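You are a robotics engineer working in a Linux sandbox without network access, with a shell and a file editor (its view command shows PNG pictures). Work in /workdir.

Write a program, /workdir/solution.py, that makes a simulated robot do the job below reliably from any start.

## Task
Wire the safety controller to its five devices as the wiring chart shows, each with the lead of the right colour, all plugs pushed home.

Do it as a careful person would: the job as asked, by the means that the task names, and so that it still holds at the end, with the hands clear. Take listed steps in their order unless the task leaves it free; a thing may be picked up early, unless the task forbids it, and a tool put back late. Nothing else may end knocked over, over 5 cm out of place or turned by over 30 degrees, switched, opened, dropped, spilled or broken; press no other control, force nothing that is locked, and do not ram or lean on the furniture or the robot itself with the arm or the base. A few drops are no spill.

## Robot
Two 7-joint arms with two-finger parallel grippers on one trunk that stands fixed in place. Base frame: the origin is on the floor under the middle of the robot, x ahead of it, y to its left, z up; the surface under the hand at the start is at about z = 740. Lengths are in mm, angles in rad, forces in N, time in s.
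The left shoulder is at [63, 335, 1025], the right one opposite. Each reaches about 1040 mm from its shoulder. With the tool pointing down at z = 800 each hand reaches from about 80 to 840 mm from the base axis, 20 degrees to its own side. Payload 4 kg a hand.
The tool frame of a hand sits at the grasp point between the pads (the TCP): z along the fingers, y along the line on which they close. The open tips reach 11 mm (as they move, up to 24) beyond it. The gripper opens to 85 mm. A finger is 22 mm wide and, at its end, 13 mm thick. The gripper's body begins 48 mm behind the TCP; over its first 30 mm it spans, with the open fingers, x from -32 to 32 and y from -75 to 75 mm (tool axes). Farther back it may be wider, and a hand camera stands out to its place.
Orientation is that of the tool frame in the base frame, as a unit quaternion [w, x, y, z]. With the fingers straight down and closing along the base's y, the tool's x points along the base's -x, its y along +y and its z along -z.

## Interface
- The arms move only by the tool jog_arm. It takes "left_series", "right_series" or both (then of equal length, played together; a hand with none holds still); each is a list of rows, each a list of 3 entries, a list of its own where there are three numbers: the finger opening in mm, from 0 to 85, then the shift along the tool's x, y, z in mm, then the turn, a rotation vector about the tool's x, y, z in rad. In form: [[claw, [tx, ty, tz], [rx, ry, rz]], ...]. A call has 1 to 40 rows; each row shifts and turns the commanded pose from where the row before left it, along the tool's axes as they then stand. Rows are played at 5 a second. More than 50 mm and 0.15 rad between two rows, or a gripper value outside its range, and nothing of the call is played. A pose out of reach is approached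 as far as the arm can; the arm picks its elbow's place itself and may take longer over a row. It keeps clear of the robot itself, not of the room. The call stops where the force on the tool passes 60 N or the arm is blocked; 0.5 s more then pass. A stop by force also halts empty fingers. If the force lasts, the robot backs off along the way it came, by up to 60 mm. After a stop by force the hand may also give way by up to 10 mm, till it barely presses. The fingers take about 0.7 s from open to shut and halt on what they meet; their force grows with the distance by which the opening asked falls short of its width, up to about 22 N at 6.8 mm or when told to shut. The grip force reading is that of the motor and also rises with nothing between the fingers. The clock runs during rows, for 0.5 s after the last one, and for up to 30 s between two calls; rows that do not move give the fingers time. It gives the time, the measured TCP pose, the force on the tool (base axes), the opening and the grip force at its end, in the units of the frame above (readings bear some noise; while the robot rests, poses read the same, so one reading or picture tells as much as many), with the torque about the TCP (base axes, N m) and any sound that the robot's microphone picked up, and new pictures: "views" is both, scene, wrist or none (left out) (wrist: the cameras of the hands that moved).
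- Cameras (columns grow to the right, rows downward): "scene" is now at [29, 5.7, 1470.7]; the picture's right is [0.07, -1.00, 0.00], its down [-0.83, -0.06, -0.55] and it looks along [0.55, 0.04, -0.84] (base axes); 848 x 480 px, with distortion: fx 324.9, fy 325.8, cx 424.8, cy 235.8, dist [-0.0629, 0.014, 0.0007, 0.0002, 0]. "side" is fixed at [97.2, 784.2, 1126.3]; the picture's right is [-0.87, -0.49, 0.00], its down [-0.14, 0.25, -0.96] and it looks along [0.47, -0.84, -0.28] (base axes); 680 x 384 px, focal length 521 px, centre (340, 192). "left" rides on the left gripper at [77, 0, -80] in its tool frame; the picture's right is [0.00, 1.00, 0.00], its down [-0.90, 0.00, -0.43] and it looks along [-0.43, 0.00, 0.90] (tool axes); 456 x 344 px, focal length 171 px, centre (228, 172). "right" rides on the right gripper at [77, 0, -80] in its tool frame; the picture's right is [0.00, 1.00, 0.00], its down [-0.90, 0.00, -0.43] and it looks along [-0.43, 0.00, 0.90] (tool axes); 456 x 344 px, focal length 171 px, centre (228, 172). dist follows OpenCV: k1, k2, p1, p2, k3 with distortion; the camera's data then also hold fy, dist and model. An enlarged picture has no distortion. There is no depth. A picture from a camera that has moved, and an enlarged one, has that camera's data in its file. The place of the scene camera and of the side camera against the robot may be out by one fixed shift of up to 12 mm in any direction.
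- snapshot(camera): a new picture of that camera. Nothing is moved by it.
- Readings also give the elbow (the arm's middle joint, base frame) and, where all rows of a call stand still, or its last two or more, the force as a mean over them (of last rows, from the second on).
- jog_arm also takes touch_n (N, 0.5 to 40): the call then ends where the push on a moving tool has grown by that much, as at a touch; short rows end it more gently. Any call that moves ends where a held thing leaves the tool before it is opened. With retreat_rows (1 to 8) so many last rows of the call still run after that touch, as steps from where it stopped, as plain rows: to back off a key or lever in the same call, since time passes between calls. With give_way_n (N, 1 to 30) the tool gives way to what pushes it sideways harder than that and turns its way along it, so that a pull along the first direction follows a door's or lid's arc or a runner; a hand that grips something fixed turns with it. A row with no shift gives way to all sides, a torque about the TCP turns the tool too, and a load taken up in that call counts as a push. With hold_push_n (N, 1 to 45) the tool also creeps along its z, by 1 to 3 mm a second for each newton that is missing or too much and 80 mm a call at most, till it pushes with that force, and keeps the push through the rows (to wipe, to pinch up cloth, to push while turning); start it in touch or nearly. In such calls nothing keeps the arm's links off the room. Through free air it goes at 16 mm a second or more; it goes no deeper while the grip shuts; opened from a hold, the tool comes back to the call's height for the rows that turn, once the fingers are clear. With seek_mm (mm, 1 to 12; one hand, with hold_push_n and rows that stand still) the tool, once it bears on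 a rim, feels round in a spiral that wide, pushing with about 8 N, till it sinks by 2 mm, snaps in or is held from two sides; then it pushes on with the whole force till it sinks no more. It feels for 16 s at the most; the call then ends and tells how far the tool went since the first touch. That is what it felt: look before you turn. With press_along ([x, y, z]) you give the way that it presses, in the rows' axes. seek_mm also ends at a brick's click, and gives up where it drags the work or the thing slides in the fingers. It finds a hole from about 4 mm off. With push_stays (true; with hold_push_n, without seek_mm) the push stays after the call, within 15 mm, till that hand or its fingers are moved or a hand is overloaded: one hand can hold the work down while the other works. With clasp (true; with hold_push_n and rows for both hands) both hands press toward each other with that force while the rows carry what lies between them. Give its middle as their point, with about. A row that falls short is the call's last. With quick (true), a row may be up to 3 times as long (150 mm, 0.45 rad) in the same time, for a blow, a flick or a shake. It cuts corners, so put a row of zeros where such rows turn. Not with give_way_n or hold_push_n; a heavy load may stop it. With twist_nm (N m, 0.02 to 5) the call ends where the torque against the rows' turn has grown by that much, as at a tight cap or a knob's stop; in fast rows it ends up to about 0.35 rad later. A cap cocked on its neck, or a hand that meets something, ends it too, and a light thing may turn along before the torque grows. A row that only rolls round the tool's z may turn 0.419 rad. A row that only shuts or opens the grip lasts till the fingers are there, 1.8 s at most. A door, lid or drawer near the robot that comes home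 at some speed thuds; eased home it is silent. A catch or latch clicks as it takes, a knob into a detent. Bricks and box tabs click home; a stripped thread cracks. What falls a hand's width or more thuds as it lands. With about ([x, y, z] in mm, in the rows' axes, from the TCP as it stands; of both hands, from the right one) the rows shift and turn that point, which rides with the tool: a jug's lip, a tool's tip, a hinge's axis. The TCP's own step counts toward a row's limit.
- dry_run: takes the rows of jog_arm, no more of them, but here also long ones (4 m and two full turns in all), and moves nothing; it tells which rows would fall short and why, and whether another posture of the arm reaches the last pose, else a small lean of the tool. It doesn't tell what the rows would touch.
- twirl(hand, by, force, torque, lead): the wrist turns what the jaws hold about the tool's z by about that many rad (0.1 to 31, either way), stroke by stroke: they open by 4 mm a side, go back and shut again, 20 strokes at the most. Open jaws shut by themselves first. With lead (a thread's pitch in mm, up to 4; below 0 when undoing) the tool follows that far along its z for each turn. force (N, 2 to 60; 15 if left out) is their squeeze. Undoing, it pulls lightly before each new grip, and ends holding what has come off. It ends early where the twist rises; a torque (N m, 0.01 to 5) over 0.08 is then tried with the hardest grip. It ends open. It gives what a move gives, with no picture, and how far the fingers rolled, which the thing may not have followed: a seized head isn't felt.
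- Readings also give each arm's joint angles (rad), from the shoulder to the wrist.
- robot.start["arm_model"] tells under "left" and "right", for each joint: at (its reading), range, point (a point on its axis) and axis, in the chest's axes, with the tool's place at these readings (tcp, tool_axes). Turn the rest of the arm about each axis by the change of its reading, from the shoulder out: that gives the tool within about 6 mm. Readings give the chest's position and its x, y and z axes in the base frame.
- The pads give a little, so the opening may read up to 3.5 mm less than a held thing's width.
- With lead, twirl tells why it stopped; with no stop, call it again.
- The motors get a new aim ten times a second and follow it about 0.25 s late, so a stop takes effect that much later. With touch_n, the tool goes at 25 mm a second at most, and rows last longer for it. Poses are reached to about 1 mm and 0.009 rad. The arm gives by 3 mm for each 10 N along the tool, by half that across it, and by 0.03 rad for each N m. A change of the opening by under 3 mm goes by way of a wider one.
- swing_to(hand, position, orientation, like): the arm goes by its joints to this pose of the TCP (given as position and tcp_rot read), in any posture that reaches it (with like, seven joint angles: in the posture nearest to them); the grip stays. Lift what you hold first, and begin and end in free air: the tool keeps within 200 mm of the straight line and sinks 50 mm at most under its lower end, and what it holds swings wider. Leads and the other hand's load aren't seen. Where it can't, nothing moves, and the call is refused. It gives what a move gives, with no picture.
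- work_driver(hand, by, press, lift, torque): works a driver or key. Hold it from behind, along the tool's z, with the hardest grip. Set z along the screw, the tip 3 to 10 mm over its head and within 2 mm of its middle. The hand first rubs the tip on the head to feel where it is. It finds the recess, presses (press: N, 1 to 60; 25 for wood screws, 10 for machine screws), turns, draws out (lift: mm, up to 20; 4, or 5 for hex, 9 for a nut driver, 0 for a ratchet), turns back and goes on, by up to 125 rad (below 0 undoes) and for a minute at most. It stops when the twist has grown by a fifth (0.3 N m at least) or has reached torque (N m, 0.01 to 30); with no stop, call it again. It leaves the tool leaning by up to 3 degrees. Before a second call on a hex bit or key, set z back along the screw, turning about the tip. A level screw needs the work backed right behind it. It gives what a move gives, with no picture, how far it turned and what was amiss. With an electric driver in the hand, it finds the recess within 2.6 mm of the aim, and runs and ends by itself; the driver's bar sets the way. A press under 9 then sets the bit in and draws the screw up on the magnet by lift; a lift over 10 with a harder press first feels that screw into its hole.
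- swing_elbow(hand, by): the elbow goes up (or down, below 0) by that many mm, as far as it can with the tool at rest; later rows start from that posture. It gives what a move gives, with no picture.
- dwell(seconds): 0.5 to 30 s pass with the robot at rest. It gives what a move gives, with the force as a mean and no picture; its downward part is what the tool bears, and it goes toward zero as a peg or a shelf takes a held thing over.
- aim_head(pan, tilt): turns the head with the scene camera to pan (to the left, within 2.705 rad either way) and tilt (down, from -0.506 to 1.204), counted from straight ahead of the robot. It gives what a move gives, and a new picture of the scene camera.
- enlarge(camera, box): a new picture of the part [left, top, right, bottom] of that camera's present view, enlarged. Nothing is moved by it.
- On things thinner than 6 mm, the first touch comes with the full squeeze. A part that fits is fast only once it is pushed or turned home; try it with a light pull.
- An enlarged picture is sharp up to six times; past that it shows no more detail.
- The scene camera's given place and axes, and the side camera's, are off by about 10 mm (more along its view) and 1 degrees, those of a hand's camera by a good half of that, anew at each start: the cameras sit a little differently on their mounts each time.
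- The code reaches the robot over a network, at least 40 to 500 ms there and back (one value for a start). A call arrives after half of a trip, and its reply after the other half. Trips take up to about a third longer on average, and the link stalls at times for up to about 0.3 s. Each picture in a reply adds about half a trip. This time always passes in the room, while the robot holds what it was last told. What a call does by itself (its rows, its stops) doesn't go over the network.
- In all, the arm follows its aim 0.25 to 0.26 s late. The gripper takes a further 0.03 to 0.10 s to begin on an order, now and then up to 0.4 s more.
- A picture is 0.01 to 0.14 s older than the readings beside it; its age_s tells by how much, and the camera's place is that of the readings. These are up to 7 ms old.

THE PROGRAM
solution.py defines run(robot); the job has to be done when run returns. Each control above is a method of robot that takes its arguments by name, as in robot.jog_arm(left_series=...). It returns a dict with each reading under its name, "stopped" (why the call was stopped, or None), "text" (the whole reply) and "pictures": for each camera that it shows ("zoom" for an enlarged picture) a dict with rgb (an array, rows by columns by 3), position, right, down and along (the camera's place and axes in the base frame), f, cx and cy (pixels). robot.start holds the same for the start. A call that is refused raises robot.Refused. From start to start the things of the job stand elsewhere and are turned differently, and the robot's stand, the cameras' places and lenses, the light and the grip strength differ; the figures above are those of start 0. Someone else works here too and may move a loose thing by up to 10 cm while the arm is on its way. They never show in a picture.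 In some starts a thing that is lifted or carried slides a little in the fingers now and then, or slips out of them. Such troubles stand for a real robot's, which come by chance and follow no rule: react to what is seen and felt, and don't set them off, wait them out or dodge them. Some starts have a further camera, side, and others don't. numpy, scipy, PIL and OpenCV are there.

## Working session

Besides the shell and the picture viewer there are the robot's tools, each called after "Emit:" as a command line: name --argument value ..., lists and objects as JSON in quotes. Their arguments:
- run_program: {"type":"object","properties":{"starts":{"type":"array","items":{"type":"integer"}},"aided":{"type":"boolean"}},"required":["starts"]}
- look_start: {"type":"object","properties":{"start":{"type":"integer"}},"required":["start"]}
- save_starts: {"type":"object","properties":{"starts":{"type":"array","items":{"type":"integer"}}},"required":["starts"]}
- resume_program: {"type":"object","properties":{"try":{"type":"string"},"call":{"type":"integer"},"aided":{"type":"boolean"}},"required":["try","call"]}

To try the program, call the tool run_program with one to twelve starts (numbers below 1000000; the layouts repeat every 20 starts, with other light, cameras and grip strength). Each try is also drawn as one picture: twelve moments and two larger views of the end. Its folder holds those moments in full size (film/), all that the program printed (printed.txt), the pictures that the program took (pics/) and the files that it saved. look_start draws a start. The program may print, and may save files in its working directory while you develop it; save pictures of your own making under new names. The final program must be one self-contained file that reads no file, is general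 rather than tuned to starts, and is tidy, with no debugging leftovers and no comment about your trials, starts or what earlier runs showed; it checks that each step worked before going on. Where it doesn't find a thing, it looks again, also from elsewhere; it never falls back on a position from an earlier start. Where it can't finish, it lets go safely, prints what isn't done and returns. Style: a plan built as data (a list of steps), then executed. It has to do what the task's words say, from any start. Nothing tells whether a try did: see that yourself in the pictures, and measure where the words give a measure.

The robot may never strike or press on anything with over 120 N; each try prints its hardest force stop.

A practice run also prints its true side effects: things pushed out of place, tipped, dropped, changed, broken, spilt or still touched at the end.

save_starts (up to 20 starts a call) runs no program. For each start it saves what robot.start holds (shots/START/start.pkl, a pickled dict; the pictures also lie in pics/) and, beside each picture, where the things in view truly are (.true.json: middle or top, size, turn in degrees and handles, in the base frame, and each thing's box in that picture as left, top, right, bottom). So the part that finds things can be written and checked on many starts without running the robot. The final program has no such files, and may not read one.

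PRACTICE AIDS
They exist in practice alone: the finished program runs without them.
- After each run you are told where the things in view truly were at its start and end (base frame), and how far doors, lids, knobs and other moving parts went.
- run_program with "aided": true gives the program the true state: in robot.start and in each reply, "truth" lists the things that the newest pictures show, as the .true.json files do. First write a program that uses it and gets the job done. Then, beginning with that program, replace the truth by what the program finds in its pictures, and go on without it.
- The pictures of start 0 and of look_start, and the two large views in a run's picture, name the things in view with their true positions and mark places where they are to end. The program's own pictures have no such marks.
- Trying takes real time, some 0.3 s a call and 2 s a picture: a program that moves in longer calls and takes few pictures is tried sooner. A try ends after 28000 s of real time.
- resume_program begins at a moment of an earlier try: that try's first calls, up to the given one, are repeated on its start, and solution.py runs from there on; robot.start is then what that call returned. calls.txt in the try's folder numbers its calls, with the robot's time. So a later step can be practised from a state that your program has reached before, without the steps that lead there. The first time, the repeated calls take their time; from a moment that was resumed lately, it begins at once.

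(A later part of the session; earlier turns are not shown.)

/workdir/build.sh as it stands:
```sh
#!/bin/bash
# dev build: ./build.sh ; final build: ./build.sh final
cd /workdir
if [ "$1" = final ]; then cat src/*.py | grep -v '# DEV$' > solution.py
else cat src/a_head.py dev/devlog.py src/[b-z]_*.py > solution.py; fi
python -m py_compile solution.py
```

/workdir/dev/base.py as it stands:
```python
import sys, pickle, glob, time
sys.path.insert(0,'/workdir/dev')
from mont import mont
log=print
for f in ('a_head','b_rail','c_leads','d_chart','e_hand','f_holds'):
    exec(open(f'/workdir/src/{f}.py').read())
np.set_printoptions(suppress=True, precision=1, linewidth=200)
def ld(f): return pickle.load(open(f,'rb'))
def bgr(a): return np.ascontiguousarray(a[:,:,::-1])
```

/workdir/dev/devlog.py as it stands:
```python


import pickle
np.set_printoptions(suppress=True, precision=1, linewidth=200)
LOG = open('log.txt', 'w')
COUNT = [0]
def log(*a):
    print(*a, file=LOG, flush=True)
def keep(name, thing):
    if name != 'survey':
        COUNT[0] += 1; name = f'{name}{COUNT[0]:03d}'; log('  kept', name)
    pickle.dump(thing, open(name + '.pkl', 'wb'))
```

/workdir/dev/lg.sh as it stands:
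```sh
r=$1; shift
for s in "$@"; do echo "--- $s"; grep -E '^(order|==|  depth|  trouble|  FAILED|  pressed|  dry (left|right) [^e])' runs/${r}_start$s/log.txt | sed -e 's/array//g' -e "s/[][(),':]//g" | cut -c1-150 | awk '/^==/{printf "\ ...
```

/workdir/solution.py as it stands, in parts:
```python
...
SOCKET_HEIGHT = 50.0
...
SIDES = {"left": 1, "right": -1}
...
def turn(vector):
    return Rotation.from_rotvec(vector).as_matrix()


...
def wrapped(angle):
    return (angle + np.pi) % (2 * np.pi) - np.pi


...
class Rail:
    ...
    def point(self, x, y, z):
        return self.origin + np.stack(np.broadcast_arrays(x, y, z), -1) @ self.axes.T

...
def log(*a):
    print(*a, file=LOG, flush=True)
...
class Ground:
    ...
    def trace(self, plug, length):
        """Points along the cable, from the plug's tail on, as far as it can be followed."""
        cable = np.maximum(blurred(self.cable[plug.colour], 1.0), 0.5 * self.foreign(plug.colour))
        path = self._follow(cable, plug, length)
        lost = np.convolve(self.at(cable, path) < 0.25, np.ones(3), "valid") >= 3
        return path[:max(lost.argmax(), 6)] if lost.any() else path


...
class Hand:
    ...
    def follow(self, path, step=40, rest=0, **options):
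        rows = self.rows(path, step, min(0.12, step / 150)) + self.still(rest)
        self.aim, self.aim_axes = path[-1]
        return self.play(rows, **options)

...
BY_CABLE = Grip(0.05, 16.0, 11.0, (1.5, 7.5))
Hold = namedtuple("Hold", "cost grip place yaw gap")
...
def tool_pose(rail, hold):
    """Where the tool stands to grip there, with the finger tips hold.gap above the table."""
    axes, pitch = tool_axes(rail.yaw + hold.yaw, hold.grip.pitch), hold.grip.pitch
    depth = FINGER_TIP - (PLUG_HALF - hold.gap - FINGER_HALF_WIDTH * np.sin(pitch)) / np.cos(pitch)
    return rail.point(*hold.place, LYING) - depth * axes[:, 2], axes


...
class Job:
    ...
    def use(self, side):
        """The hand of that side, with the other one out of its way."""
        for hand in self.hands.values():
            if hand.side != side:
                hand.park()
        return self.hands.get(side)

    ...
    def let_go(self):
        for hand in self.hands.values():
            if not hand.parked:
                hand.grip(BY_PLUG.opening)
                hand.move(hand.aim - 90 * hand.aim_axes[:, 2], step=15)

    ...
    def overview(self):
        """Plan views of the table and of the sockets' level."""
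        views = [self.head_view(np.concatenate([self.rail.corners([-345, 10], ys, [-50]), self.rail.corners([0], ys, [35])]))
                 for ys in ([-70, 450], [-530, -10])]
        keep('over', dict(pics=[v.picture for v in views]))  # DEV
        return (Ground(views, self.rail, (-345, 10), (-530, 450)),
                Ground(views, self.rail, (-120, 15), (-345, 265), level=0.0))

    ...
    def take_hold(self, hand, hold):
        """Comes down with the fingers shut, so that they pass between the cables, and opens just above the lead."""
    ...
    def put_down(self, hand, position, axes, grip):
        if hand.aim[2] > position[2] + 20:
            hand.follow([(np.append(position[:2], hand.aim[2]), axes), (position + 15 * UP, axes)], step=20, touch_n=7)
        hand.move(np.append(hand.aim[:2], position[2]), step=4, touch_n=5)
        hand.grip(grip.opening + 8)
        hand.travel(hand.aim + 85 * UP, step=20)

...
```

View /workdir/v/a.png

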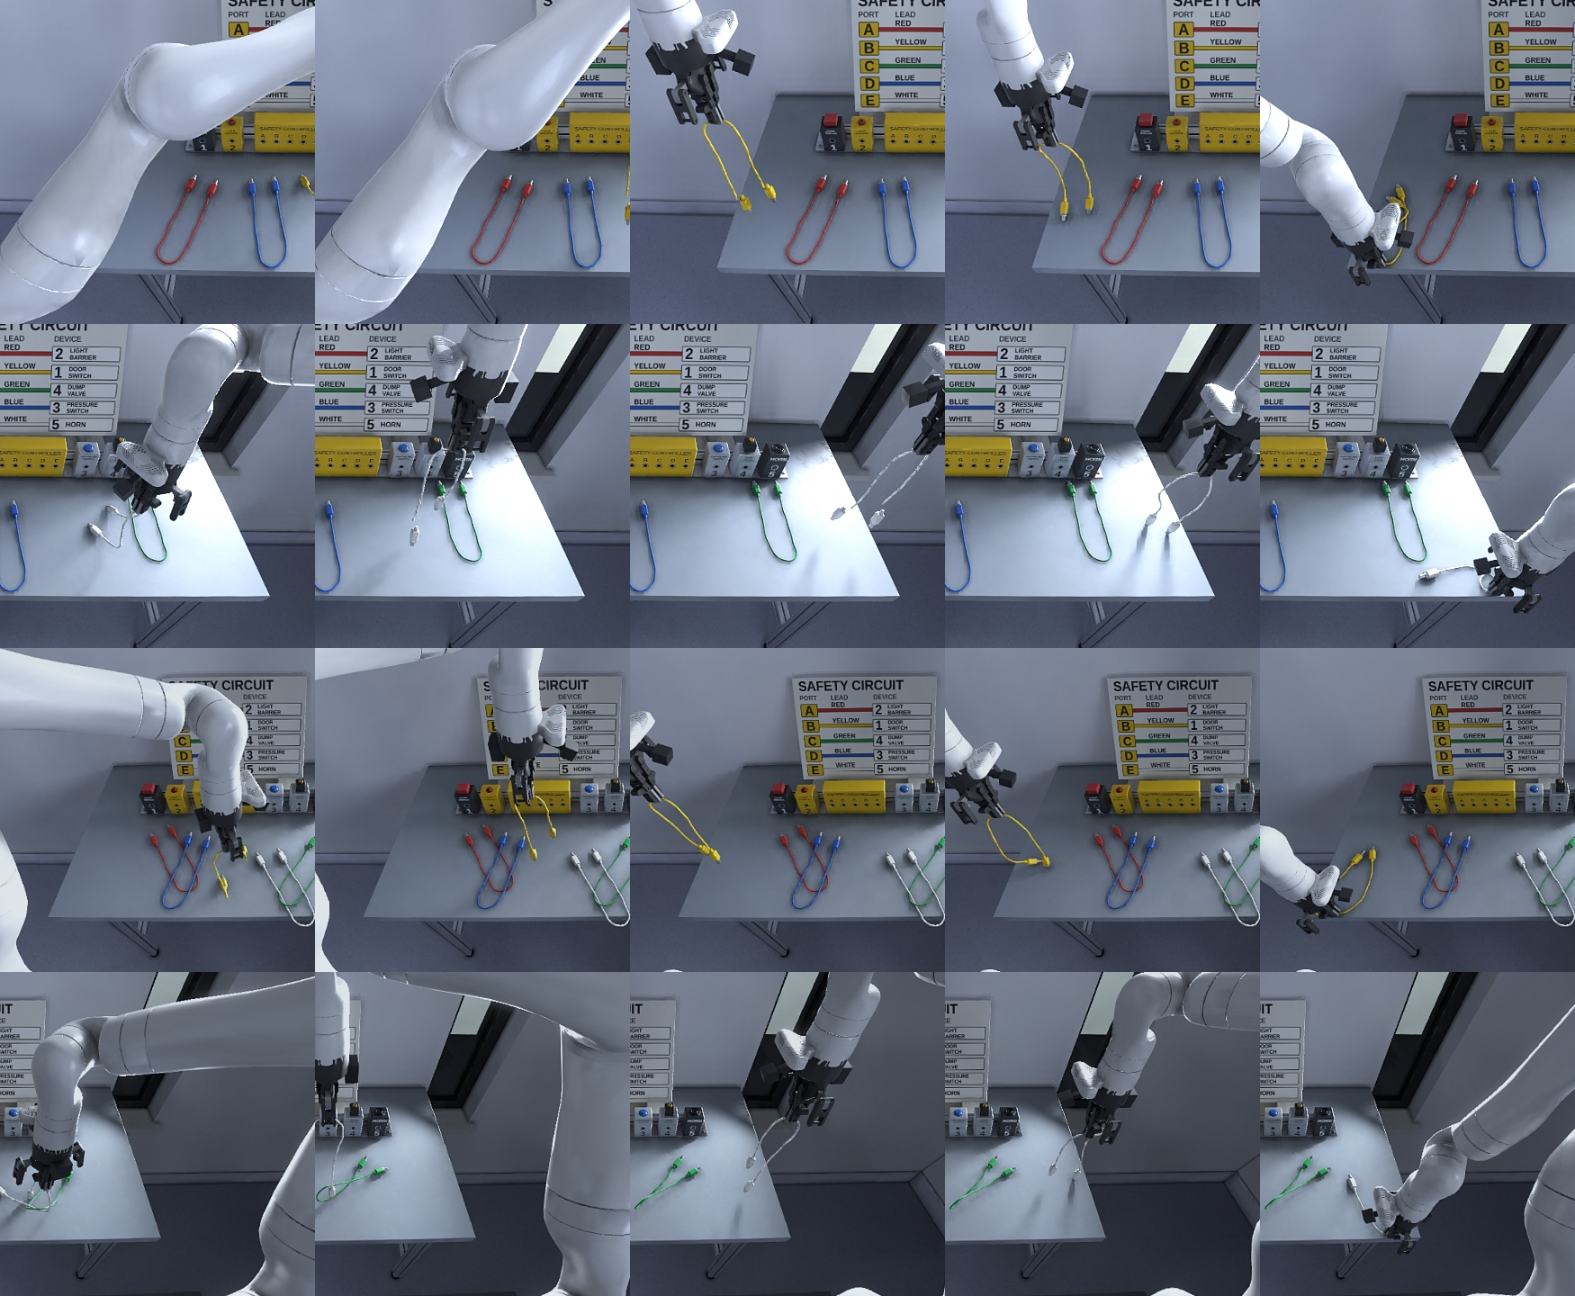

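```bash
cd /workdir; grep -l "left the tool" runs/*/log.txt | tr '\n' ' '; echo; grep -h "left the tool" runs/01[1-5]*/log.txt | cut -c1-200 | head; grep -h "  trouble" runs/01[45]*/log.txt | sed 's/[0-9.]* mm//' | sort | uniq -c; for s in 40 43 45 46; do echo -n "$s:"; grep -c "Shift" runs/014_start$s/log.txt; done | tr '\n' ' '; for s in 41 42 44 47 48 49 50 52 53 54 55; do echo -n "$s:"; grep -c "Shift" runs/015_start$s/log.txt; done | tr '\n' ' '; echo; grep -h -B3 "trouble the lead caught" runs/015_start{48,49,50,52}/log.txt | cut -c1-160
```

```text
runs/006_start0/log.txt runs/011_start34/log.txt runs/011_start39/log.txt runs/015_start51/log.txt 
right t 495.9 p [ 534.5 -200.1  781.8] F [-1.4 -1.6  3.1] w 0.0 stopped in row 4 (right hand): the held thing left the tool; the commanded pose is now the measured one [] 
left t 372.3 p [462.3 162.6 897.2] F [ 0.4  0.1 -0.1] w 0.0 stopped in row 9 (left hand): the held thing left the tool; the commanded pose is now the measured one [] 4
  trouble stopped in row 9 (left hand): the held thing left the tool; the commanded pose is now the measured one
      left t 1569.7 p [468.5  69.7 766.6] F [-0.4, 0.3, -0.3] w 5.2 stopped in row 2 (left hand): the held thing left the tool; the commanded pose is now the measured one [] 4
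     25   trouble the fingers closed to 
     22   trouble the lead caught on something
      1   trouble the left hand was stopped: stopped in row 3 (left hand): the force on the tool passed its limit at 60 N (the readings are from after the stop); the commanded pose is now the measured one
      1   trouble the left hand was stopped: stopped in row 6 (left hand): the arm was blocked; the commanded pose is now the measured one
      5   trouble the plug did not snap in
40:4 43:6 45:13 46:6 41:3 42:7 44:0 47:2 48:4 49:6 50:7 52:6 53:13 54:3 55:4 
      right t 465.7 p [ 599.5 -253.8  767.6] F [0.6, 0.3, 0.1] w 15.9 None [] 5
      right t 467.5 p [ 599.6 -253.8  767.6] F [0.1, -0.5, 0.9] w 34.1 None [] 
      right t 469.2 p [ 599.3 -253.7  852.7] F [-0.2, 0.0, -0.5] w 34.1 None [] 
  trouble the lead caught on something
--
      left t 468.7 p [445.1 -88.1 768. ] F [-0.5, -0.6, -0.4] w 16.2 None [] 5
      left t 470.9 p [445.2 -88.1 768.2] F [0.1, -0.2, -0.2] w 34.0 None [] 
      left t 473.0 p [446.8 -88.8 855.3] F [-0.5, -0.4, -0.4] w 34.0 None [] 
  trouble the lead caught on something
--
      left t 194.2 p [394.6  13.4 764.7] F [1.5, 1.9, -0.5] w 3.4 None [] 5
      left t 196.1 p [394.3  12.6 764.8] F [-0.1, 0.8, 0.0] w 23.8 None [] 
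      left t 197.9 p [394.2  12.2 850. ] F [-0.8, 0.4, -0.1] w 23.8 None [] 
  trouble the lead caught on something
--
      right t 335.3 p [537.6 -23.3 768.6] F [0.1, -0.3, 0.3] w 16.1 stopped in row 4 (right hand): the force on the tool changed by as much as was asked; the co
      right t 337.2 p [537.6 -23.4 768.6] F [-0.8, -0.4, 0.0] w 33.5 None [] 
      right t 339.1 p [538.4 -23.2 854.3] F [-0.3, -0.2, 0.5] w 33.5 None [] 
  trouble the lead caught on something
--
      right t 425.4 p [541.2 -30.6 767.7] F [0.4, -0.1, 0.2] w 15.8 None [] 5
      right t 427.5 p [541.2 -30.6 768.2] F [0.0, -0.4, -0.2] w 33.2 None [] 
      right t 429.4 p [541.6 -30.2 854.5] F [-0.2, 0.4, -1.2] w 33.2 None [] 
  trouble the lead caught on something
```

```bash
cd /workdir; cat > dev/exp2.py <<'E'


def run(robot):
    job = Job(robot)
    for a in (job.clear_hands, job.find_rail, job.measure_rail):
        a()
    rail = job.rail
    for colour, side, y in (('yellow', 'left', 375.0), ('white', 'right', -440.0), ('red', 'left', 230.0), ('blue', 'left', 50.0), ('green', 'right', -200.0)):
        table, _ = job.overview()
        plugs = table.plugs(colour)[:2]
        traces = [table.trace(p, 260.0) for p in plugs]
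        t = max(traces, key=len)
        i = min(47, len(t) - 3)
        dx, dy = t[i - 2] - t[i + 2]
        yaw = np.arctan2(dy, dx)
        if np.sin(yaw) * SIDES[side] < 0:
            yaw = wrapped(yaw + np.pi)
        hold = Hold(0, BY_CABLE._replace(opening=24.0), t[i], yaw, 1.0)
        hand = job.use(side)
        log('hold', colour, hold.place, hold.yaw, [(p.place, len(t), t[min(47, len(t) - 1)]) for p, t in zip(plugs, traces)])
        try:
            job.take_hold(hand, hold)
        except Trouble as e:
            log(e); job.let_go(); continue
        start, axes = tool_pose(rail, hold)
        P = (plugs[0].place + plugs[1].place) / 2
        A = t[i]
        along = np.arctan2(*(P - A)[::-1])
        def at(x, yy, h):
            return rail.point(x, yy, h + 21 - SOCKET_HEIGHT)
        def ax(spin, tilt):
            return turn([0, -tilt, 0]) @ turn([0, 0, spin]) @ axes
        top = np.array([min(P[0], -130.0), P[1]])
        path = [(at(*(A + (top - A) * (1 - np.cos(a))), 255 * np.sin(a)), ax(-along * a / 1.57, 0.5 * a / 1.57)) for a in np.linspace(0.25, 1.57, 5)]
        path.append((at(*top, 300), path[-1][1]))
        hand.follow(path, step=25, rest=3, views='scene')
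        hand.follow([(at(-110, y, 300), path[-1][1])], step=20, rest=12, views='scene')
        path = [(at(-110 - 225 * np.sin(a), y, 8 + 262 * np.cos(a)), ax(-along, 0.5 * (1 - a / 1.57))) for a in np.linspace(0, 1.57, 7)]
        hand.follow(path[:3], step=15, views='scene')
        hand.follow(path[3:], step=15, views='scene')
        job.put_down(hand, at(-335, y, 3.5), path[-1][1], BY_CABLE)
    table, _ = job.overview()
E
./build.sh; cat dev/exp2.py >> solution.py
```

```text
(no output)
```

Emit:
run_program --starts '[48,49,53]'

```text
start 48: the program ran to its end; ended at 280 s after 102 calls; force stops 0; side effects: green lead a on the floor; green lead b on the floor; picture: runs/017_start48/film.png
truly, at the start (base frame, mm): red lead middle [450.0, 191.0, 743.0]; red plug middle [580.0, 186.0, 748.0], turned -105.0 degrees; red plug middle [564.0, 128.0, 748.0], turned -105.0 degrees; yellow lead middle [508.0, -152.0, 743.0]; yellow plug middle [626.0, -98.0, 748.0], turned -79.0 degrees; yellow plug middle [637.0, -157.0, 748.0], turned -79.0 degrees; green lead middle [526.0, -366.0, 743.0]; green plug middle [652.0, -336.0, 748.0], turned -90.0 degrees; green plug middle [652.0, -396.0, 748.0], turned -90.0 degrees; blue lead middle [447.0, -17.0, 743.0]; blue plug middle [569.0, 28.0, 748.0], turned -83.0 degrees; blue plug middle [576.0, -31.0, 748.0], turned -83.0 degrees; white lead middle [477.0, -256.0, 743.0]; white plug middle [598.0, -209.0, 748.0], turned -83.0 degrees; white plug middle [605.0, -269.0, 748.0], turned -83.0 degrees
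truly, at the end (base frame, mm): red lead middle [426.0, 172.0, 744.0]; red plug middle [555.0, 150.0, 748.0], turned -106.0 degrees; red plug middle [482.0, 264.0, 748.0], turned -13.0 degrees; yellow lead middle [414.0, 328.0, 761.0]; yellow plug middle [544.0, 311.0, 748.0], turned -109.0 degrees; yellow plug middle [488.0, 308.0, 748.0], turned 28.0 degrees; green lead middle [329.0, -400.0, 3.0]; green plug middle [237.0, -269.0, 8.0], turned 20.0 degrees; green plug middle [392.0, -292.0, 8.0], turned 5.0 degrees; blue lead middle [416.0, 0.0, 744.0]; blue plug middle [558.0, -6.0, 748.0], turned -101.0 degrees; blue plug middle [364.0, 86.0, 748.0], turned 43.0 degrees; white lead middle [375.0, -513.0, 703.0]; white plug middle [538.0, -498.0, 748.0], turned -80.0 degrees; white plug middle [332.0, -508.0, 535.0], turned -62.0 degrees

start 49: the program ran to its end; ended at 313 s after 102 calls; force stops 0; side effects: none; picture: runs/017_start49/film.png
truly, at the start (base frame, mm): red lead middle [367.0, 216.0, 743.0]; red plug middle [490.0, 260.0, 748.0], turned -84.0 degrees; red plug middle [496.0, 200.0, 748.0], turned -84.0 degrees; yellow lead middle [414.0, -43.0, 743.0]; yellow plug middle [518.0, 33.0, 748.0], turned -67.0 degrees; yellow plug middle [541.0, -22.0, 748.0], turned -67.0 degrees; green lead middle [371.0, -299.0, 743.0]; green plug middle [486.0, -238.0, 748.0], turned -76.0 degrees; green plug middle [501.0, -296.0, 748.0], turned -76.0 degrees; blue lead middle [383.0, 133.0, 743.0]; blue plug middle [512.0, 150.0, 748.0], turned -96.0 degrees; blue plug middle [506.0, 91.0, 748.0], turned -96.0 degrees; white lead middle [317.0, -141.0, 743.0]; white plug middle [439.0, -95.0, 748.0], turned -83.0 degrees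; white plug middle [446.0, -154.0, 748.0], turned -83.0 degrees; wiring chart middle [755.0, -24.0, 913.0], turned -91.0 degrees
truly, at the end (base frame, mm): red lead middle [320.0, 267.0, 743.0]; red plug middle [445.0, 289.0, 748.0], turned -86.0 degrees; red plug middle [447.0, 264.0, 748.0], turned -80.0 degrees; yellow lead middle [258.0, 387.0, 666.0]; yellow plug middle [237.0, 381.0, 464.0], turned 1.0 degrees; yellow plug middle [408.0, 426.0, 748.0], turned 15.0 degrees; green lead middle [334.0, -158.0, 743.0]; green plug middle [458.0, -162.0, 748.0], turned -103.0 degrees; green plug middle [456.0, -183.0, 748.0], turned -79.0 degrees; blue lead middle [313.0, 88.0, 744.0]; blue plug middle [451.0, 68.0, 748.0], turned -104.0 degrees; blue plug middle [268.0, 182.0, 748.0], turned 38.0 degrees; white lead middle [323.0, -398.0, 744.0]; white plug middle [441.0, -457.0, 748.0], turned -117.0 degrees; white plug middle [441.0, -380.0, 748.0], turned -81.0 degrees

start 53: the program ran to its end; ended at 251 s after 102 calls; force stops 0; side effects: yellow lead a on the floor; yellow lead b on the floor; picture: runs/017_start53/film.png
truly, at the start (base frame, mm): red lead middle [432.0, 269.0, 743.0]; red plug middle [560.0, 251.0, 748.0], turned -111.0 degrees; red plug middle [538.0, 195.0, 748.0], turned -111.0 degrees; yellow lead middle [477.0, 12.0, 743.0]; yellow plug middle [605.0, 19.0, 748.0], turned -96.0 degrees; yellow plug middle [598.0, -39.0, 748.0], turned -100.0 degrees; green lead middle [446.0, -240.0, 743.0]; green plug middle [576.0, -244.0, 748.0], turned -105.0 degrees; green plug middle [560.0, -302.0, 748.0], turned -105.0 degrees; blue lead middle [508.0, 71.0, 745.0]; blue plug middle [624.0, 133.0,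 748.0], turned -72.0 degrees; blue plug middle [634.0, 77.0, 748.0], turned -76.0 degrees; white lead middle [513.0, -128.0, 743.0]; white plug middle [637.0, -90.0, 748.0], turned -86.0 degrees; white plug middle [641.0, -150.0, 748.0], turned -86.0 degrees
truly, at the end (base frame, mm): red lead middle [437.0, 260.0, 747.0]; red plug middle [529.0, 235.0, 748.0], turned -140.0 degrees; red plug middle [571.0, 222.0, 751.0], turned -92.0 degrees; yellow lead middle [526.0, 659.0, 4.0]; yellow plug middle [417.0, 599.0, 8.0], turned 107.0 degrees; yellow plug middle [524.0, 545.0, 8.0], turned -174.0 degrees; green lead middle [432.0, -162.0, 745.0]; green plug middle [555.0, -177.0, 749.0], turned -115.0 degrees; green plug middle [534.0, -130.0, 748.0], turned -40.0 degrees; blue lead middle [419.0, 86.0, 744.0]; blue plug middle [554.0, 71.0, 748.0], turned -111.0 degrees; blue plug middle [416.0, 163.0, 748.0], turned 25.0 degrees; white lead middle [432.0, -398.0, 744.0]; white plug middle [554.0, -430.0, 748.0], turned -112.0 degrees; white plug middle [522.0, -334.0, 748.0], turned -33.0 degrees
```

```bash
cd /workdir; ./build.sh; (bash dev/lg.sh 014 45; bash dev/lg.sh 015 48 49 50 52 53) | sed -e 's/ stopped in row.*//' -e 's/| depth [-0-9. ]* snap/OK/' | grep -v -E '^r1:|heard|^$' | cut -c1-120
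```

```text
--- 45
 |order blue 7 blue 5 red 2 red 1 yellow 0 yellow 3 green 4 green 8 white 9 white 6
== blue 7 -120.5 31.5 0.38 Pick right 0.0 plug -124.2 30. 0.38 1.5 120.0 OK
== blue 5 -155.7 102.2 0.88 Pick left 0.0 plug -158.3 99.1 0.88 1.5 160.0 OK
== red 2 -68.5 186.5 -0.07 Pick left 0.0 plug -72.5 186.8 -0.07 1.5 120.0 OK
== red 1 -60.3 244.6 0.48 Pick left 0.0 plug -63.8 242.8 0.48 1.5 160.0 OK
== yellow 0 -111.5 -3.4 0.68 Pick left 0.0 plug -114.7 -5.9 0.68 1.5 120.0 OK
== yellow 3 -61.8 -87.6 -0.44 Shift left 21.2 cable -100.3 -68.5 -0.52 0.5 -20. 40. np.float640.0
== yellow 3 -99.3 -71.4 -0.49 Pick right 0.0 plug -102.8 -69.5 -0.49 6.5 160.0 OK
== green 4 -193.7 -222.3 -0.12 Pick right 0.0 plug -197.7 -221.8 -0.12 6.5 120.0 OK
== green 8 -193.9 -278.8 -1.31 Pick right 0.1 plug -195. -275. -1.31 1.5 160.0 OK
== white 9 -54.5 -187.8 0.02 Shift right 3.6 cable -97.5 -189. 0.02 0.5 -40. 30. np.float64-0.02
== white 9 -92.2 -162.4 0.1 Pick right 0.0 plug -96.2 -162.8 0.1 1.5 120.0 OK
== white 6 -25.5 -126.6 -0.39 Shift left 10.1 cable -94.5 -103.2 -0.13 0.5 -60. -40. np.float640.0
== white 6 -28.5 -121.3 -0.11 Shift left 7.7 cable -91.2 -117.1 0.04 0.5 -70. -30. np.float640.11
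== white 6 -44.5 -86.9 0.3 Shift left 7.8 cable -85.6 -99.5 0.32 0.5 -60. -20. np.float64-0.3
== white 6 -62.2 -74.8 0.38 Shift left 9.8 cable -101.8 -91.4 0.45 0.5 -40. -50. np.float64-0.38
== white 6 -41.2 -88.2 0.28 Shift left 12.2 cable -91.7 -104.3 0.3 0.5 -60. -30. np.float64-0.28
== white 6 -45.2 -84.9 0.3 Shift left 13.8 cable -86.1 -98.3 0.32 0.5 -60. -20. np.float64-0.3
== white 6 -48.4 -60.4 0.48 Shift left 15.9 cable -86.5 -80.4 0.48 0.5 -60. -40. np.float64-0.48
== white 6 -55.5 -69.5 0.41 Shift left 17.8 cable -94.5 -87.6 0.47 0.5 -50. -40. np.float64-0.41
== white 6 -49.3 -74. 0.37 Shift left 19.8 cable -89.4 -89.5 0.41 0.5 -60. -30. np.float64-0.37 | FAILED plug the white 
== white 6 -37.5 -51.4 0.54 Shift left 7.4 cable -91.4 -84. 0.54 0.5 -70. -70. np.float640.0
== white 6 -91.3 -93.9 0.34 Shift left 4.1 plug -95.1 -95.2 0.34 1.5 -20. -20. np.float64-0.34
== white 6 -106.1 -110.1 0.08 Pick right 0.0 plug -110.1 -110.5 0.08 1.5 160.0 OK |order 
--- 48
 |order red 2 red 1 yellow 0 yellow 3 green 4 green 8 white 9 white 6 blue 7 blue 5
== red 2 -129. 198. -0.26 Carry l 0.1 plug 1.5 120.0 OK
== red 1 -107. 255. 0.71 Carry l 0.0 plug 1.5 160.0 OK
== yellow 0 -66. -28. 0.19 Carry l 0.2 plug 1.5 120.0 OK
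== yellow 3 -53. -76. -0.94 Shift l 6.4 cable72 0.5 -40. 30. 0.00
== yellow 3 -93. -46. -0.94 Carry r 0.0 plug 1.5 160.0 OK
== green 4 -41. -266. 0.01 Carry r 0.0 plug 1.5 120.0 OK
== green 8 -49. -302. -0.97 Shift r 7.0 cable72 0.5 -50. 30. 0.00
== green 8 -92. -266. -0.98 Carry r 0.0 plug 1.5 160.0 OK
== white 9 -85. -181. 0.13 Carry r 0.0 plug 1.5 120.0 | depth -55.4 35.4 73.4
== white 9 -85. -184. 0.17 Shift r 3.8 cable42 0.5 -10. -30. -0.09
== white 9 -95. -215. 0.17 Carry r 0.1 plug 6.5 120.0 OK
== white 6 -82. -129. 0.39 Carry r 1.2 plug 6.5 160.0 10. -10. 0.00 OK
== blue 7 -115. 47. 0.22 Shift l 3.5 cable42 0.5 -20. -30. 0.00 | trouble the fingers closed to 0.1 mm
== blue 7 -113. 28. 0.06 Carry r 0.0 plug 1.5 120.0 OK
== blue 5 -119. 96. 1.00 Carry l 4.3 plug 6.5 160.0 -10. 30. 0.00 OK |order 
--- 49
 |order yellow 0 yellow 3 green 4 green 8 white 9 white 6 blue 7 blue 5 red 2 red 1
== yellow 0 -75. 3. 0.38 Carry l 0.0 plug 1.5 120.0 OK
== yellow 3 -48. -43. -0.86 Shift l 5.4 cable62 0.5 -50. 60. 0.00
== yellow 3 -99. 18. -1.01 Carry r 0.0 plug 1.5 160.0 OK
== green 4 -106. -268. 0.22 Carry r 0.0 plug 1.5 120.0 OK
== green 8 -88. -315. -1.00 Carry r 0.0 plug 1.5 160.0 OK
== white 9 -146. -185. 0.10 Shift l 3.7 cable42 0.5 -30. -30. -0.10
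== white 9 -176. -219. 0.05 Carry r 0.0 plug 1.5 120.0 OK
== white 6 -151. -122. 0.96 Carry l 1.2 plug 1.5 160.0 10. 10. 0.00 | depth -137.7 -46. 101.8
== white 6 -143. -113. 1.02 Carry l 4.0 plug 1.5 160.0 OK
== blue 7 -84. 76. -0.11 Carry r 0.0 plug 6.5 120.0 OK
== blue 5 -25. 186. 1.00 Shift l 13.6 cable112 0.5 -20. -30. 0.00
== blue 5 -17. 183. 0.91 Shift l 14.8 cable112 0.5 -40. -50. 0.00
== blue 5 -16. 181. 0.88 Shift l 18.5 cable112 0.5 -50. -60. 0.00
== blue 5 -69. 126. 0.67 Carry l 0.0 plug 1.5 160.0 OK
== red 2 -96. 170. 0.11 Shift l 10.0 cable82 0.5 -10. -40. 0.00
== red 2 -109. 139. 0.25 Carry l 0.0 plug 1.5 120.0 OK
== red 1 -99. 232. 0.55 Carry l 0.0 plug 1.5 160.0 OK |order 
--- 50
 |order yellow 0 yellow 3 green 4 green 8 white 9 white 6 blue 7 blue 5 red 2 red 1
== yellow 0 -49. -27. -0.08 Carry l 0.0 plug 1.5 120.0 OK
== yellow 3 -57. -78. -0.82 Shift l 16.6 cable52 0.5 -80. 0. 0.41
== yellow 3 -134. -74. -0.89 Shift l 6.5 cable42 0.5 -40. -90. 0.00 | trouble the lead caught on something
== yellow 3 -171. -128. -1.02 Carry r 0.2 plug 1.5 160.0 OK
== green 4 -70. -272. -0.08 Carry l 0.0 plug 1.5 120.0 OK
== green 8 -86. -292. -1.10 Carry r 0.0 plug 1.5 160.0 OK
== white 9 -179. -166. -1.11 Shift r 6.8 cable72 0.5 -20. -30. 0.00
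== white 9 -190. -185. -1.31 Carry r 0.1 plug 1.5 120.0 OK
== white 6 -64. 48. 0.55 Shift l 8.4 cable70 0.5 -70. -60. 0.00
== white 6 -157. -4. 1.26 Carry l 0.3 plug 6.5 160.0 OK
== blue 7 -71. 100. 0.73 Shift l 4.6 cable42 0.5 -30. -10. -0.36
== blue 7 -91. 77. 0.46 Carry l 0.0 plug 6.5 120.0 OK
== blue 5 -36. 152. 0.93 Shift l 8.3 cable82 0.5 -60. -30. 0.00
== blue 5 -86. 113. 0.75 Carry l 0.0 plug 1.5 160.0 OK
== red 2 -75. 207. 0.07 Shift l 8.0 cable62 0.5 -70. 20. 0.00
== red 2 -144. 224. 0.08 Carry l 0.0 plug 1.5 120.0 OK
== red 1 -94. 262. 0.68 Carry l 0.0 plug 1.5 160.0 OK |order 
--- 52
 |order yellow 0 yellow 3 green 4 green 8 white 9 white 6 blue 7 blue 5 red 2 red 1
== yellow 0 -74. 9. -0.38 Carry l 0.0 plug 1.5 120.0 OK
== yellow 3 -97. -40. -0.90 Carry r 0.6 plug 1.5 160.0 OK
== green 4 -91. -253. -0.18 Carry l 0.3 plug 1.5 120.0 OK
== green 8 -101. -302. -1.12 Carry r 0.1 plug 1.5 160.0 OK
== white 9 -146. -101. 0.41 Carry r 0.1 plug 1.5 120.0 | depth -146.5 210.9 67.1
== white 9 -147. -100. 0.42 Shift l 8.0 cable72 0.5 0. 10. -0.42
== white 9 -142. -109. 0.17 Carry r 5.6 plug 1.5 120.0 | depth -145.3 203.3 74.
== white 9 -141. -109. 0.24 Shift l 12.9 cable82 0.5 40. -40. 0.00
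== white 9 -114. -126. 0.51 Carry r 0.1 plug 1.5 120.0 OK
== white 6 -163. -29. 1.12 Carry l 0.1 plug 1.5 160.0 OK
== blue 7 -83. 163. -0.07 Shift l 20.0 cable112 0.5 10. 10. 0.00
== blue 7 -72. 170. -0.13 Shift l 19.9 cable102 0.5 -40. -40. 0.00
== blue 7 -71. 161. -0.11 Carry l 0.3 plug 1.5 120.0 OK
== blue 5 -117. 153. 1.53 Carry l 0.4 plug 1.5 160.0 OK
== red 2 -71. 200. -0.36 Shift l 3.8 cable43 0.5 -50. 0. 0.00
== red 2 -122. 201. -0.37 Carry l 0.1 plug 1.5 120.0 OK
== red 1 -47. 252. 0.50 Shift l 4.2 cable42 0.5 -80. 0. 0.00
== red 1 -130. 255. 0.90 Carry l 0.0 plug 1.5 160.0 OK |order 
--- 53
 |order blue 7 blue 5 red 2 red 1 yellow 0 yellow 3 green 4 green 8 white 9 white 6
== blue 7 -59. 48. 0.28 Carry r 0.1 plug 1.5 120.0 OK
== blue 5 -68. 98. 0.85 Shift l 3.7 cable43 0.5 -40. 0. 0.00
== blue 5 -107. 96. 0.90 Carry l 0.1 plug 1.5 160.0 OK
== red 2 -153. 164. -0.36 Carry l 0.0 plug 1.5 120.0 OK
== red 1 -122. 225. 0.69 Carry l 0.0 plug 1.5 160.0 OK
== yellow 0 -87. -12. -0.13 Carry l 0.0 plug 1.5 120.0 OK
== yellow 3 -93. -60. -1.05 Carry r 3.2 plug 6.5 160.0 0. -20. 0.52 OK
== green 4 -116. -274. -0.25 Carry r 0.1 plug 1.5 120.0 OK
== green 8 -132. -304. -1.31 Carry r 0.1 plug 1.5 160.0 OK
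== white 9 -52. -180. 0.07 Shift r 4.9 cable42 0.5 -40. 20. -0.07
== white 9 -90. -165. 0.04 Carry r 0.0 plug 1.5 120.0 OK
== white 6 -25. -115. -0.37 Shift l 8.9 cable42 0.5 -40. 30. 0.00
== white 6 -25. -46. 0.52 Shift l 18.3 cable62 0.5 -40. 10. -0.52
== white 6 -27. -35. 0.61 Shift l 23.1 cable72 0.5 -110. -70. -0.61 | trouble the lead caught on something | trouble the
== white 6 -20. 35. 1.11 Shift l 53.7 cable142 0.5 -70. -90. 0.00
== white 6 -33. -3. 1.06 Shift l 38.3 cable102 0.5 -30. -70. 0.00
== white 6 -43. -70. 0.67 Shift l 16.6 cable52 0.5 -70. -70. -0.67
== white 6 -25. -139. -0.29 Shift l 21.0 cable52 0.5 -80. -50. 0.29
== white 6 -28. -129. -0.24 Shift l 20.8 cable42 0.5 -90. -50. 0.24 | FAILED plug the white lead into its controller the
== white 6 -79. -134. -0.06 Carry r 0.0 plug 1.5 160.0 OK
== blue 7 -283. -40. 3.07 Shift r 9.8 plug 1.5 20. 0. -1.54
== blue 7 -267. -31. 2.39 Shift r 10.4 cable62 0.5 0. -30. -1.20 | trouble the fingers closed to 0.0 mm
== blue 7 -273. -32. 2.64 Shift r 16.3 cable72 0.5 -20. 20. -1.32
== blue 7 -236. 27. 1.59 Carry l 0.7 plug 1.5 160.0 OK |order 
```

```bash
cd /workdir; for s in 48 49 52 51; do echo "-- $s"; grep -B1 -A3 -E "depth.*stopped" runs/015_start$s/log.txt | grep -v depth | sed -e 's/the force on the tool changed.*measured one/TOUCH/' -e 's/ (.* hand)//' | cut -c1-130 | head -12; done; grep -c . runs/015_start48/calls.txt; sed -n 200,204p runs/015_start48/calls.txt | cut -c1-200
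```

```text
-- 48
      right t 455.4 p [ 614.2 -349.3  882. ] F [0.1, 2.8, -1.0] w 15.9 stopped in row 13: the force on the tool changed by as much
      right t 464.1 p [ 599.5 -253.5  782. ] F [-0.4, -0.1, -0.4] w 15.9 None [] 7
      right t 465.7 p [ 599.5 -253.8  767.6] F [0.6, 0.3, 0.1] w 15.9 None [] 5
      right t 467.5 p [ 599.6 -253.8  767.6] F [0.1, -0.5, 0.9] w 34.1 None [] 
-- 49
      left t 460.3 p [433.  -87.6 910.1] F [1.7, -0.2, -2.5] w 16.2 stopped in row 9: the force on the tool changed by as much as 
      left t 466.9 p [445.6 -88.9 782. ] F [0.5, 0.0, -0.4] w 16.2 None [] 7
      left t 468.7 p [445.1 -88.1 768. ] F [-0.5, -0.6, -0.4] w 16.2 None [] 5
      left t 470.9 p [445.2 -88.1 768.2] F [0.1, -0.2, -0.2] w 34.0 None [] 
-- 52
      right t 327.8 p [522.1 -23.5 877.8] F [1.3, -0.4, -0.8] w 16.1 stopped in row 8: the force on the tool changed by as much as
      right t 333.2 p [537.9 -23.6 782.9] F [0.1, 0.9, -0.6] w 16.1 None [] 7
      right t 335.3 p [537.6 -23.3 768.6] F [0.1, -0.3, 0.3] w 16.1 stopped in row 4: the force on the tool changed by as much as 
      right t 337.2 p [537.6 -23.4 768.6] F [-0.8, -0.4, 0.0] w 33.5 None [] 
--
      right t 418.0 p [523.1 -31.1 882.5] F [2.6, 0.6, -1.7] w 15.8 stopped in row 8: the force on the tool changed by as much as 
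      right t 423.7 p [541.  -30.7 782.5] F [-0.7, -0.1, -0.8] w 15.8 None [] 7
      right t 425.4 p [541.2 -30.6 767.7] F [0.4, -0.1, 0.2] w 15.8 None [] 5
      right t 427.5 p [541.2 -30.6 768.2] F [0.0, -0.4, -0.2] w 33.2 None [] 
-- 51
      left t 368.8 p [ 494.3 -151.6  907.7] F [2.1, -0.2, -2.3] w 16.2 stopped in row 9: the force on the tool changed by as much 
      left t 375.1 p [ 506.9 -154.5  782.3] F [0.4, 1.1, 0.2] w 16.2 None [] 7
      left t 376.6 p [ 505.9 -155.6  767.4] F [-0.8, -0.3, 0.4] w 16.2 None [] 5
      left t 378.4 p [ 506.  -155.6  767.7] F [0.3, -0.1, 0.1] w 33.9 None [] 
--
      left t 799.6 p [495.3  55.9 881.2] F [2.7, -1.0, -1.8] w 15.9 stopped in row 8: the force on the tool changed by as much as 
      left t 805.0 p [511.1  56.7 782.2] F [0.3, 0.0, 0.0] w 15.9 None [] 7
      left t 806.5 p [511.7  57.  767.9] F [0.5, 0.2, 3.3] w 15.9 None [] 5
      left t 808.3 p [511.9  56.7 766.2] F [0.1, 0.0, -0.2] w 34.1 None [] 
--
      left t 841.4 p [500.6  57.1 877.3] F [2.2, -2.0, -1.7] w 15.9 stopped in row 7: the force on the tool changed by as much as 
      left t 846.6 p [516.2  59.7 781.9] F [-0.5, 0.1, 0.2] w 15.9 None [] 7
277
200 527.7 s jog_arm
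201 531.9 s jog_arm
202 533.7 s jog_arm
203 535.4 s jog_arm
204 538.1 s jog_arm
```

```bash
cd /workdir; grep -E "kept near|^==" runs/015_start48/log.txt | cut -c1-30 | grep -B1 white | tr '\n' ' '; echo; grep -E "kept near|^==" runs/015_start49/log.txt | cut -c1-30 | grep -B1 white | tr '\n' ' '; echo;  grep -E "kept near|^==" runs/015_start52/log.txt | cut -c1-30 | grep -B1 white | tr '\n' ' '; cat dev/spotviz.py
```

```text
  kept near017 == white 9 [ -85. -181.] 0.13    kept near019 == white 9 [ -85. -184.] 0.17    kept near020 == white 9 [ -95. -215.] 0.17    kept near022 == white 6 [ -82. -129.] 0.39  
  kept near012 == white 9 [-146. -185.] 0.10    kept near013 == white 9 [-176. -219.] 0.05    kept near015 == white 6 [-151. -122.] 0.96    kept near017 == white 6 [-143. -113.] 1.02  
  kept near011 == white 9 [-146. -101.] 0.41    kept near013 == white 9 [-147. -100.] 0.42    kept near014 == white 9 [-142. -109.] 0.17    kept near016 == white 9 [-141. -109.] 0.24    kept near017 == white 9 [-114. -126.] 0.51    kept near019 == white 6 [-163.  -29.] 1.12  def px(g,p,k=1.0): return ((np.array(g.rgb.shape[:2])-1-(np.asarray(p)-g.corner))[...,::-1]*k).round().astype(np.int32)
def draw(spot,way,text,k=1.0):
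    g=spot.ground; im=cv2.resize(bgr(np.clip(g.rgb,0,255).astype(np.uint8)[::-1,::-1]),None,fx=k,fy=k)
    box=np.array([[-19,8],[28,4],[28,-4],[-19,-8.]]); fing=np.array([[-11,13],[11,13],[11,-13],[-11,-13.]])
    cv2.polylines(im,[px(g,placed(box,spot.plug.place,spot.plug.yaw),k)],True,(255,0,255),1)
    for q in px(g,spot.cable,k)[::2]: cv2.circle(im,tuple(q),1,(0,0,0),-1)
    if way is not None:
        cv2.polylines(im,[px(g,placed(fing,way.hold.place,way.hold.yaw),k)],True,(0,0,0),1)
        if way.end is not way.hold:
            cv2.polylines(im,[px(g,placed(fing,way.end.place,way.end.yaw),k)],True,(255,255,0),1)
            cv2.polylines(im,[px(g,placed(box,way.plug_place,spot.plug.yaw+way.end.yaw-way.hold.yaw),k)],True,(255,255,0),1)
        text+=f' {"SC"[way.carries]}{way.side[0]} {way.cost:.1f} h{way.hold.cost:.1f} g{way.hold.gap}'
    cv2.putText(im,text,(2,im.shape[0]-4),0,0.36,(0,255,255),1)
    return im
```

```bash
cd /workdir; python dev/nv.py 015_start48:17,20,22 015_start49:12,15,17 015_start52:11,14,17,19 015_start53:20,22 2>&1 | tail -1
```

```text
[0.2 0.2 0.2 0.4 0.3 0.2 0.4 0.3 0.4 0.1 0.2]
```

View /workdir/v/a.png

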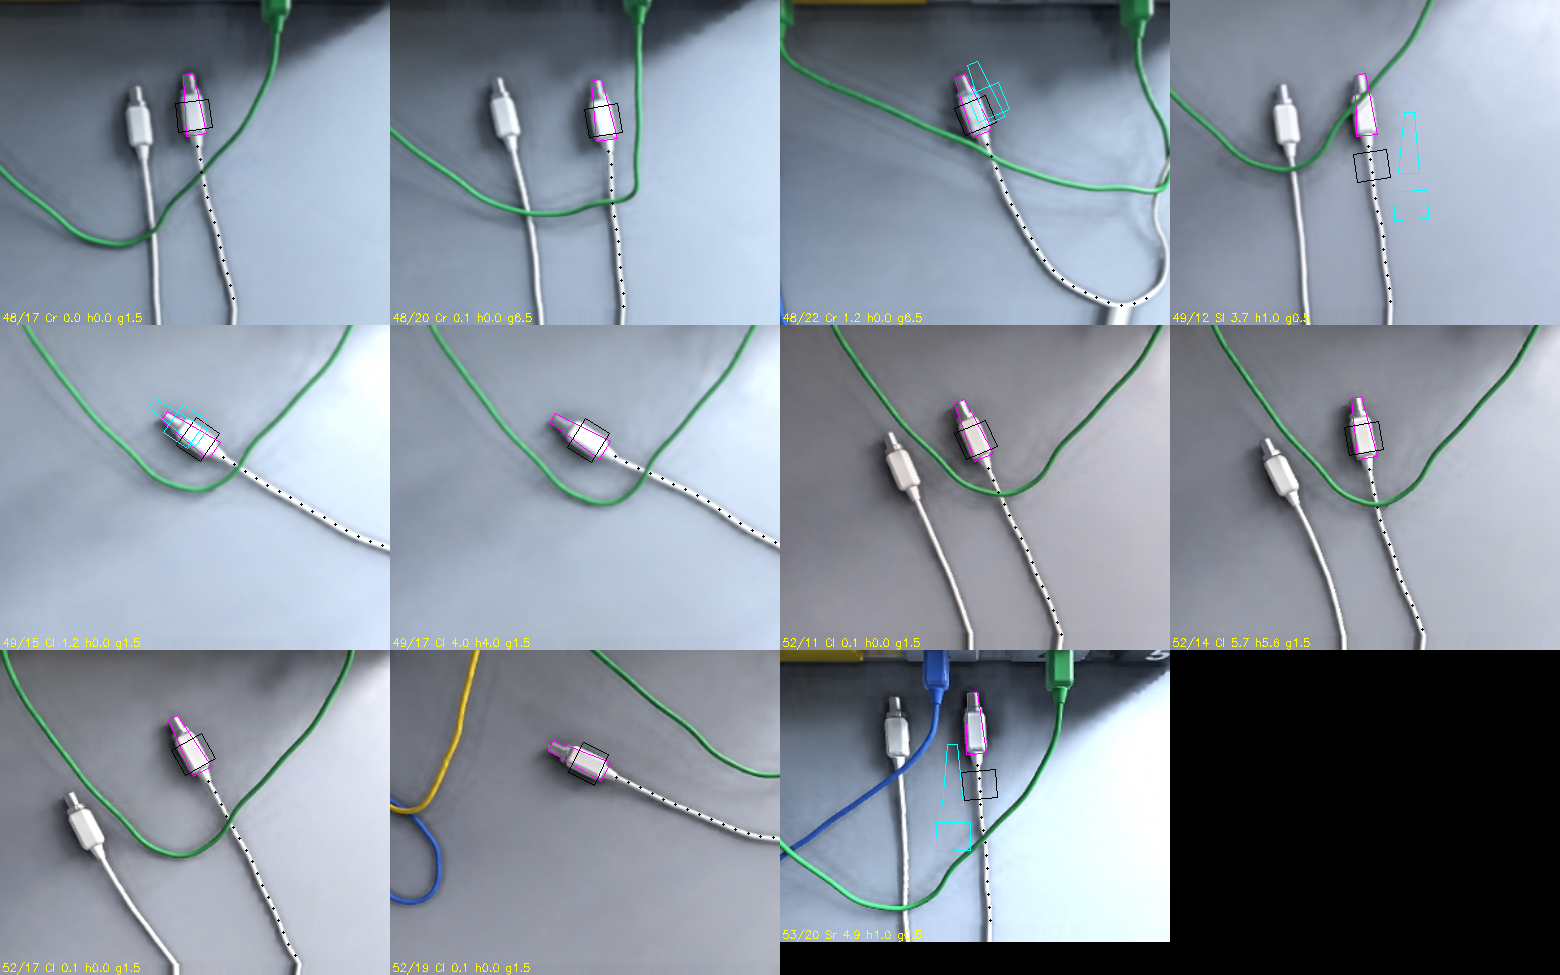

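```bash
cd /workdir; for r in 014_start40 014_start43 014_start46 015_start41 015_start42 015_start44 015_start47 015_start54 015_start55; do echo "-- $r $(grep -m1 ^order runs/$r/log.txt | tr -d "[](),'" | awk '{for(i=2;i<=NF;i+=4) printf "%s ", substr($i,1,1)}')"; bash dev/lg.sh ${r:0:3} ${r:9} | sed -e 's/ stopped in row.*/ CAUGHT/' -e 's/| depth [-0-9. ]* snap/OK/' -e 's/np.float64//' | grep -E '^== ' | awk '{k=substr($2,1,1) $3; printf "%s(%d,%d)%s%s ", k, $4,$5, substr($7,1,1), ($0~/trouble|CAUGHT/?"!":"")}'; echo; done
```

```text
-- 014_start40 w b r y g 
w9(-164,-174)P w6(-173,-109)P b7(-118,53)P b5(-98,107)P r2(-68,168)P r1(-102,218)P y0(-98,9)P y3(-92,-43)S y3(-100,-27)S y3(-99,-17)P! y3(-97,-18)S y3(-102,5)P g4(-117,-265)S g4(-94,-232)P g8(-110,-302)P 
-- 014_start43 b r y g w 
b7(-62,66)P b5(-59,119)S b5(-109,91)P r2(-66,231)P r1(-60,288)S r1(-107,279)P y0(-78,0)P y3(-89,-52)S y3(-107,-25)S y3(-107,-9)P g4(-196,-171)P g8(-200,-237)P w6(-72,-184)S w6(-88,-179)P w9(-96,-220)S w9(-102,-264)P 
-- 014_start46 y g w b r 
y0(-48,10)P y3(-44,-42)S y3(-94,-10)P g4(-206,-220)P g8(-206,-277)P w9(-139,-133)P w6(-183,-77)S! w6(-197,-74)P b7(-116,64)S b7(-162,63)P b5(-94,145)P r2(-71,192)S r2(-97,164)P r1(-120,217)S r1(-127,232)P! r1(-127,230)S r1(-168,224)P 
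-- 015_start41 b r y g w 
b7(-156,51)C b5(-76,105)C r2(-120,151)C r1(-161,181)C y0(-88,-16)C y3(-107,-96)S y3(-314,-498)S! g4(-134,-238)C g8(-113,-289)C w9(-117,-191)S w9(-167,-253)C w6(-114,-133)C 
-- 015_start42 b r y g w 
b7(-108,39)C b5(-125,93)C r2(-159,152)C r1(-132,215)C y0(-135,-12)C y3(-122,-47)S y3(-151,24)C g4(-138,-290)C g8(-108,-295)C w9(-64,-171)C w6(-30,-86)S w6(-44,-65)S w6(-54,-38)S w6(-40,-34)S w6(-27,-58)S! w6(-24,-2)S w6(-104,-84)C g8(-153,-1)C 
-- 015_start44 r y g w b 
r2(-70,222)C r1(-81,279)C y0(-135,0)C y3(-95,-45)C g4(-119,-273)C g8(-120,-324)C w9(-90,-176)C w6(-104,-135)C b7(-130,49)C b5(-130,106)C 
-- 015_start47 b r y g w 
b7(-73,21)C b5(-82,77)C r2(-129,188)C r1(-135,247)C y0(-102,-24)C y3(-96,-76)C g4(-187,-236)C g8(-163,-291)C w6(-84,-198)C! w6(-36,-181)S w6(-116,-153)C w9(-68,-239)S! w9(-67,-239)C 
-- 015_start54 w b r y g 
w9(-165,-192)C w6(-84,-160)C b7(-99,40)C b5(-90,95)C r2(-75,225)C r1(-73,282)C y0(-107,-17)C y3(-83,-68)S y3(-107,44)C g4(-50,-266)S g4(-117,-208)C g8(-42,-315)S g8(-89,-254)C 
-- 015_start55 y g w b r 
y0(-108,-9)C y3(-118,-57)C g4(-190,-229)C g8(-195,-284)C w9(-163,-162)S w9(-206,-194)C w6(-150,-94)C b7(-117,56)S b7(-156,15)C b5(-152,107)C! b5(-150,109)S b5(-218,18)C r2(-76,224)S r2(-151,237)C r1(-93,279)C 
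```

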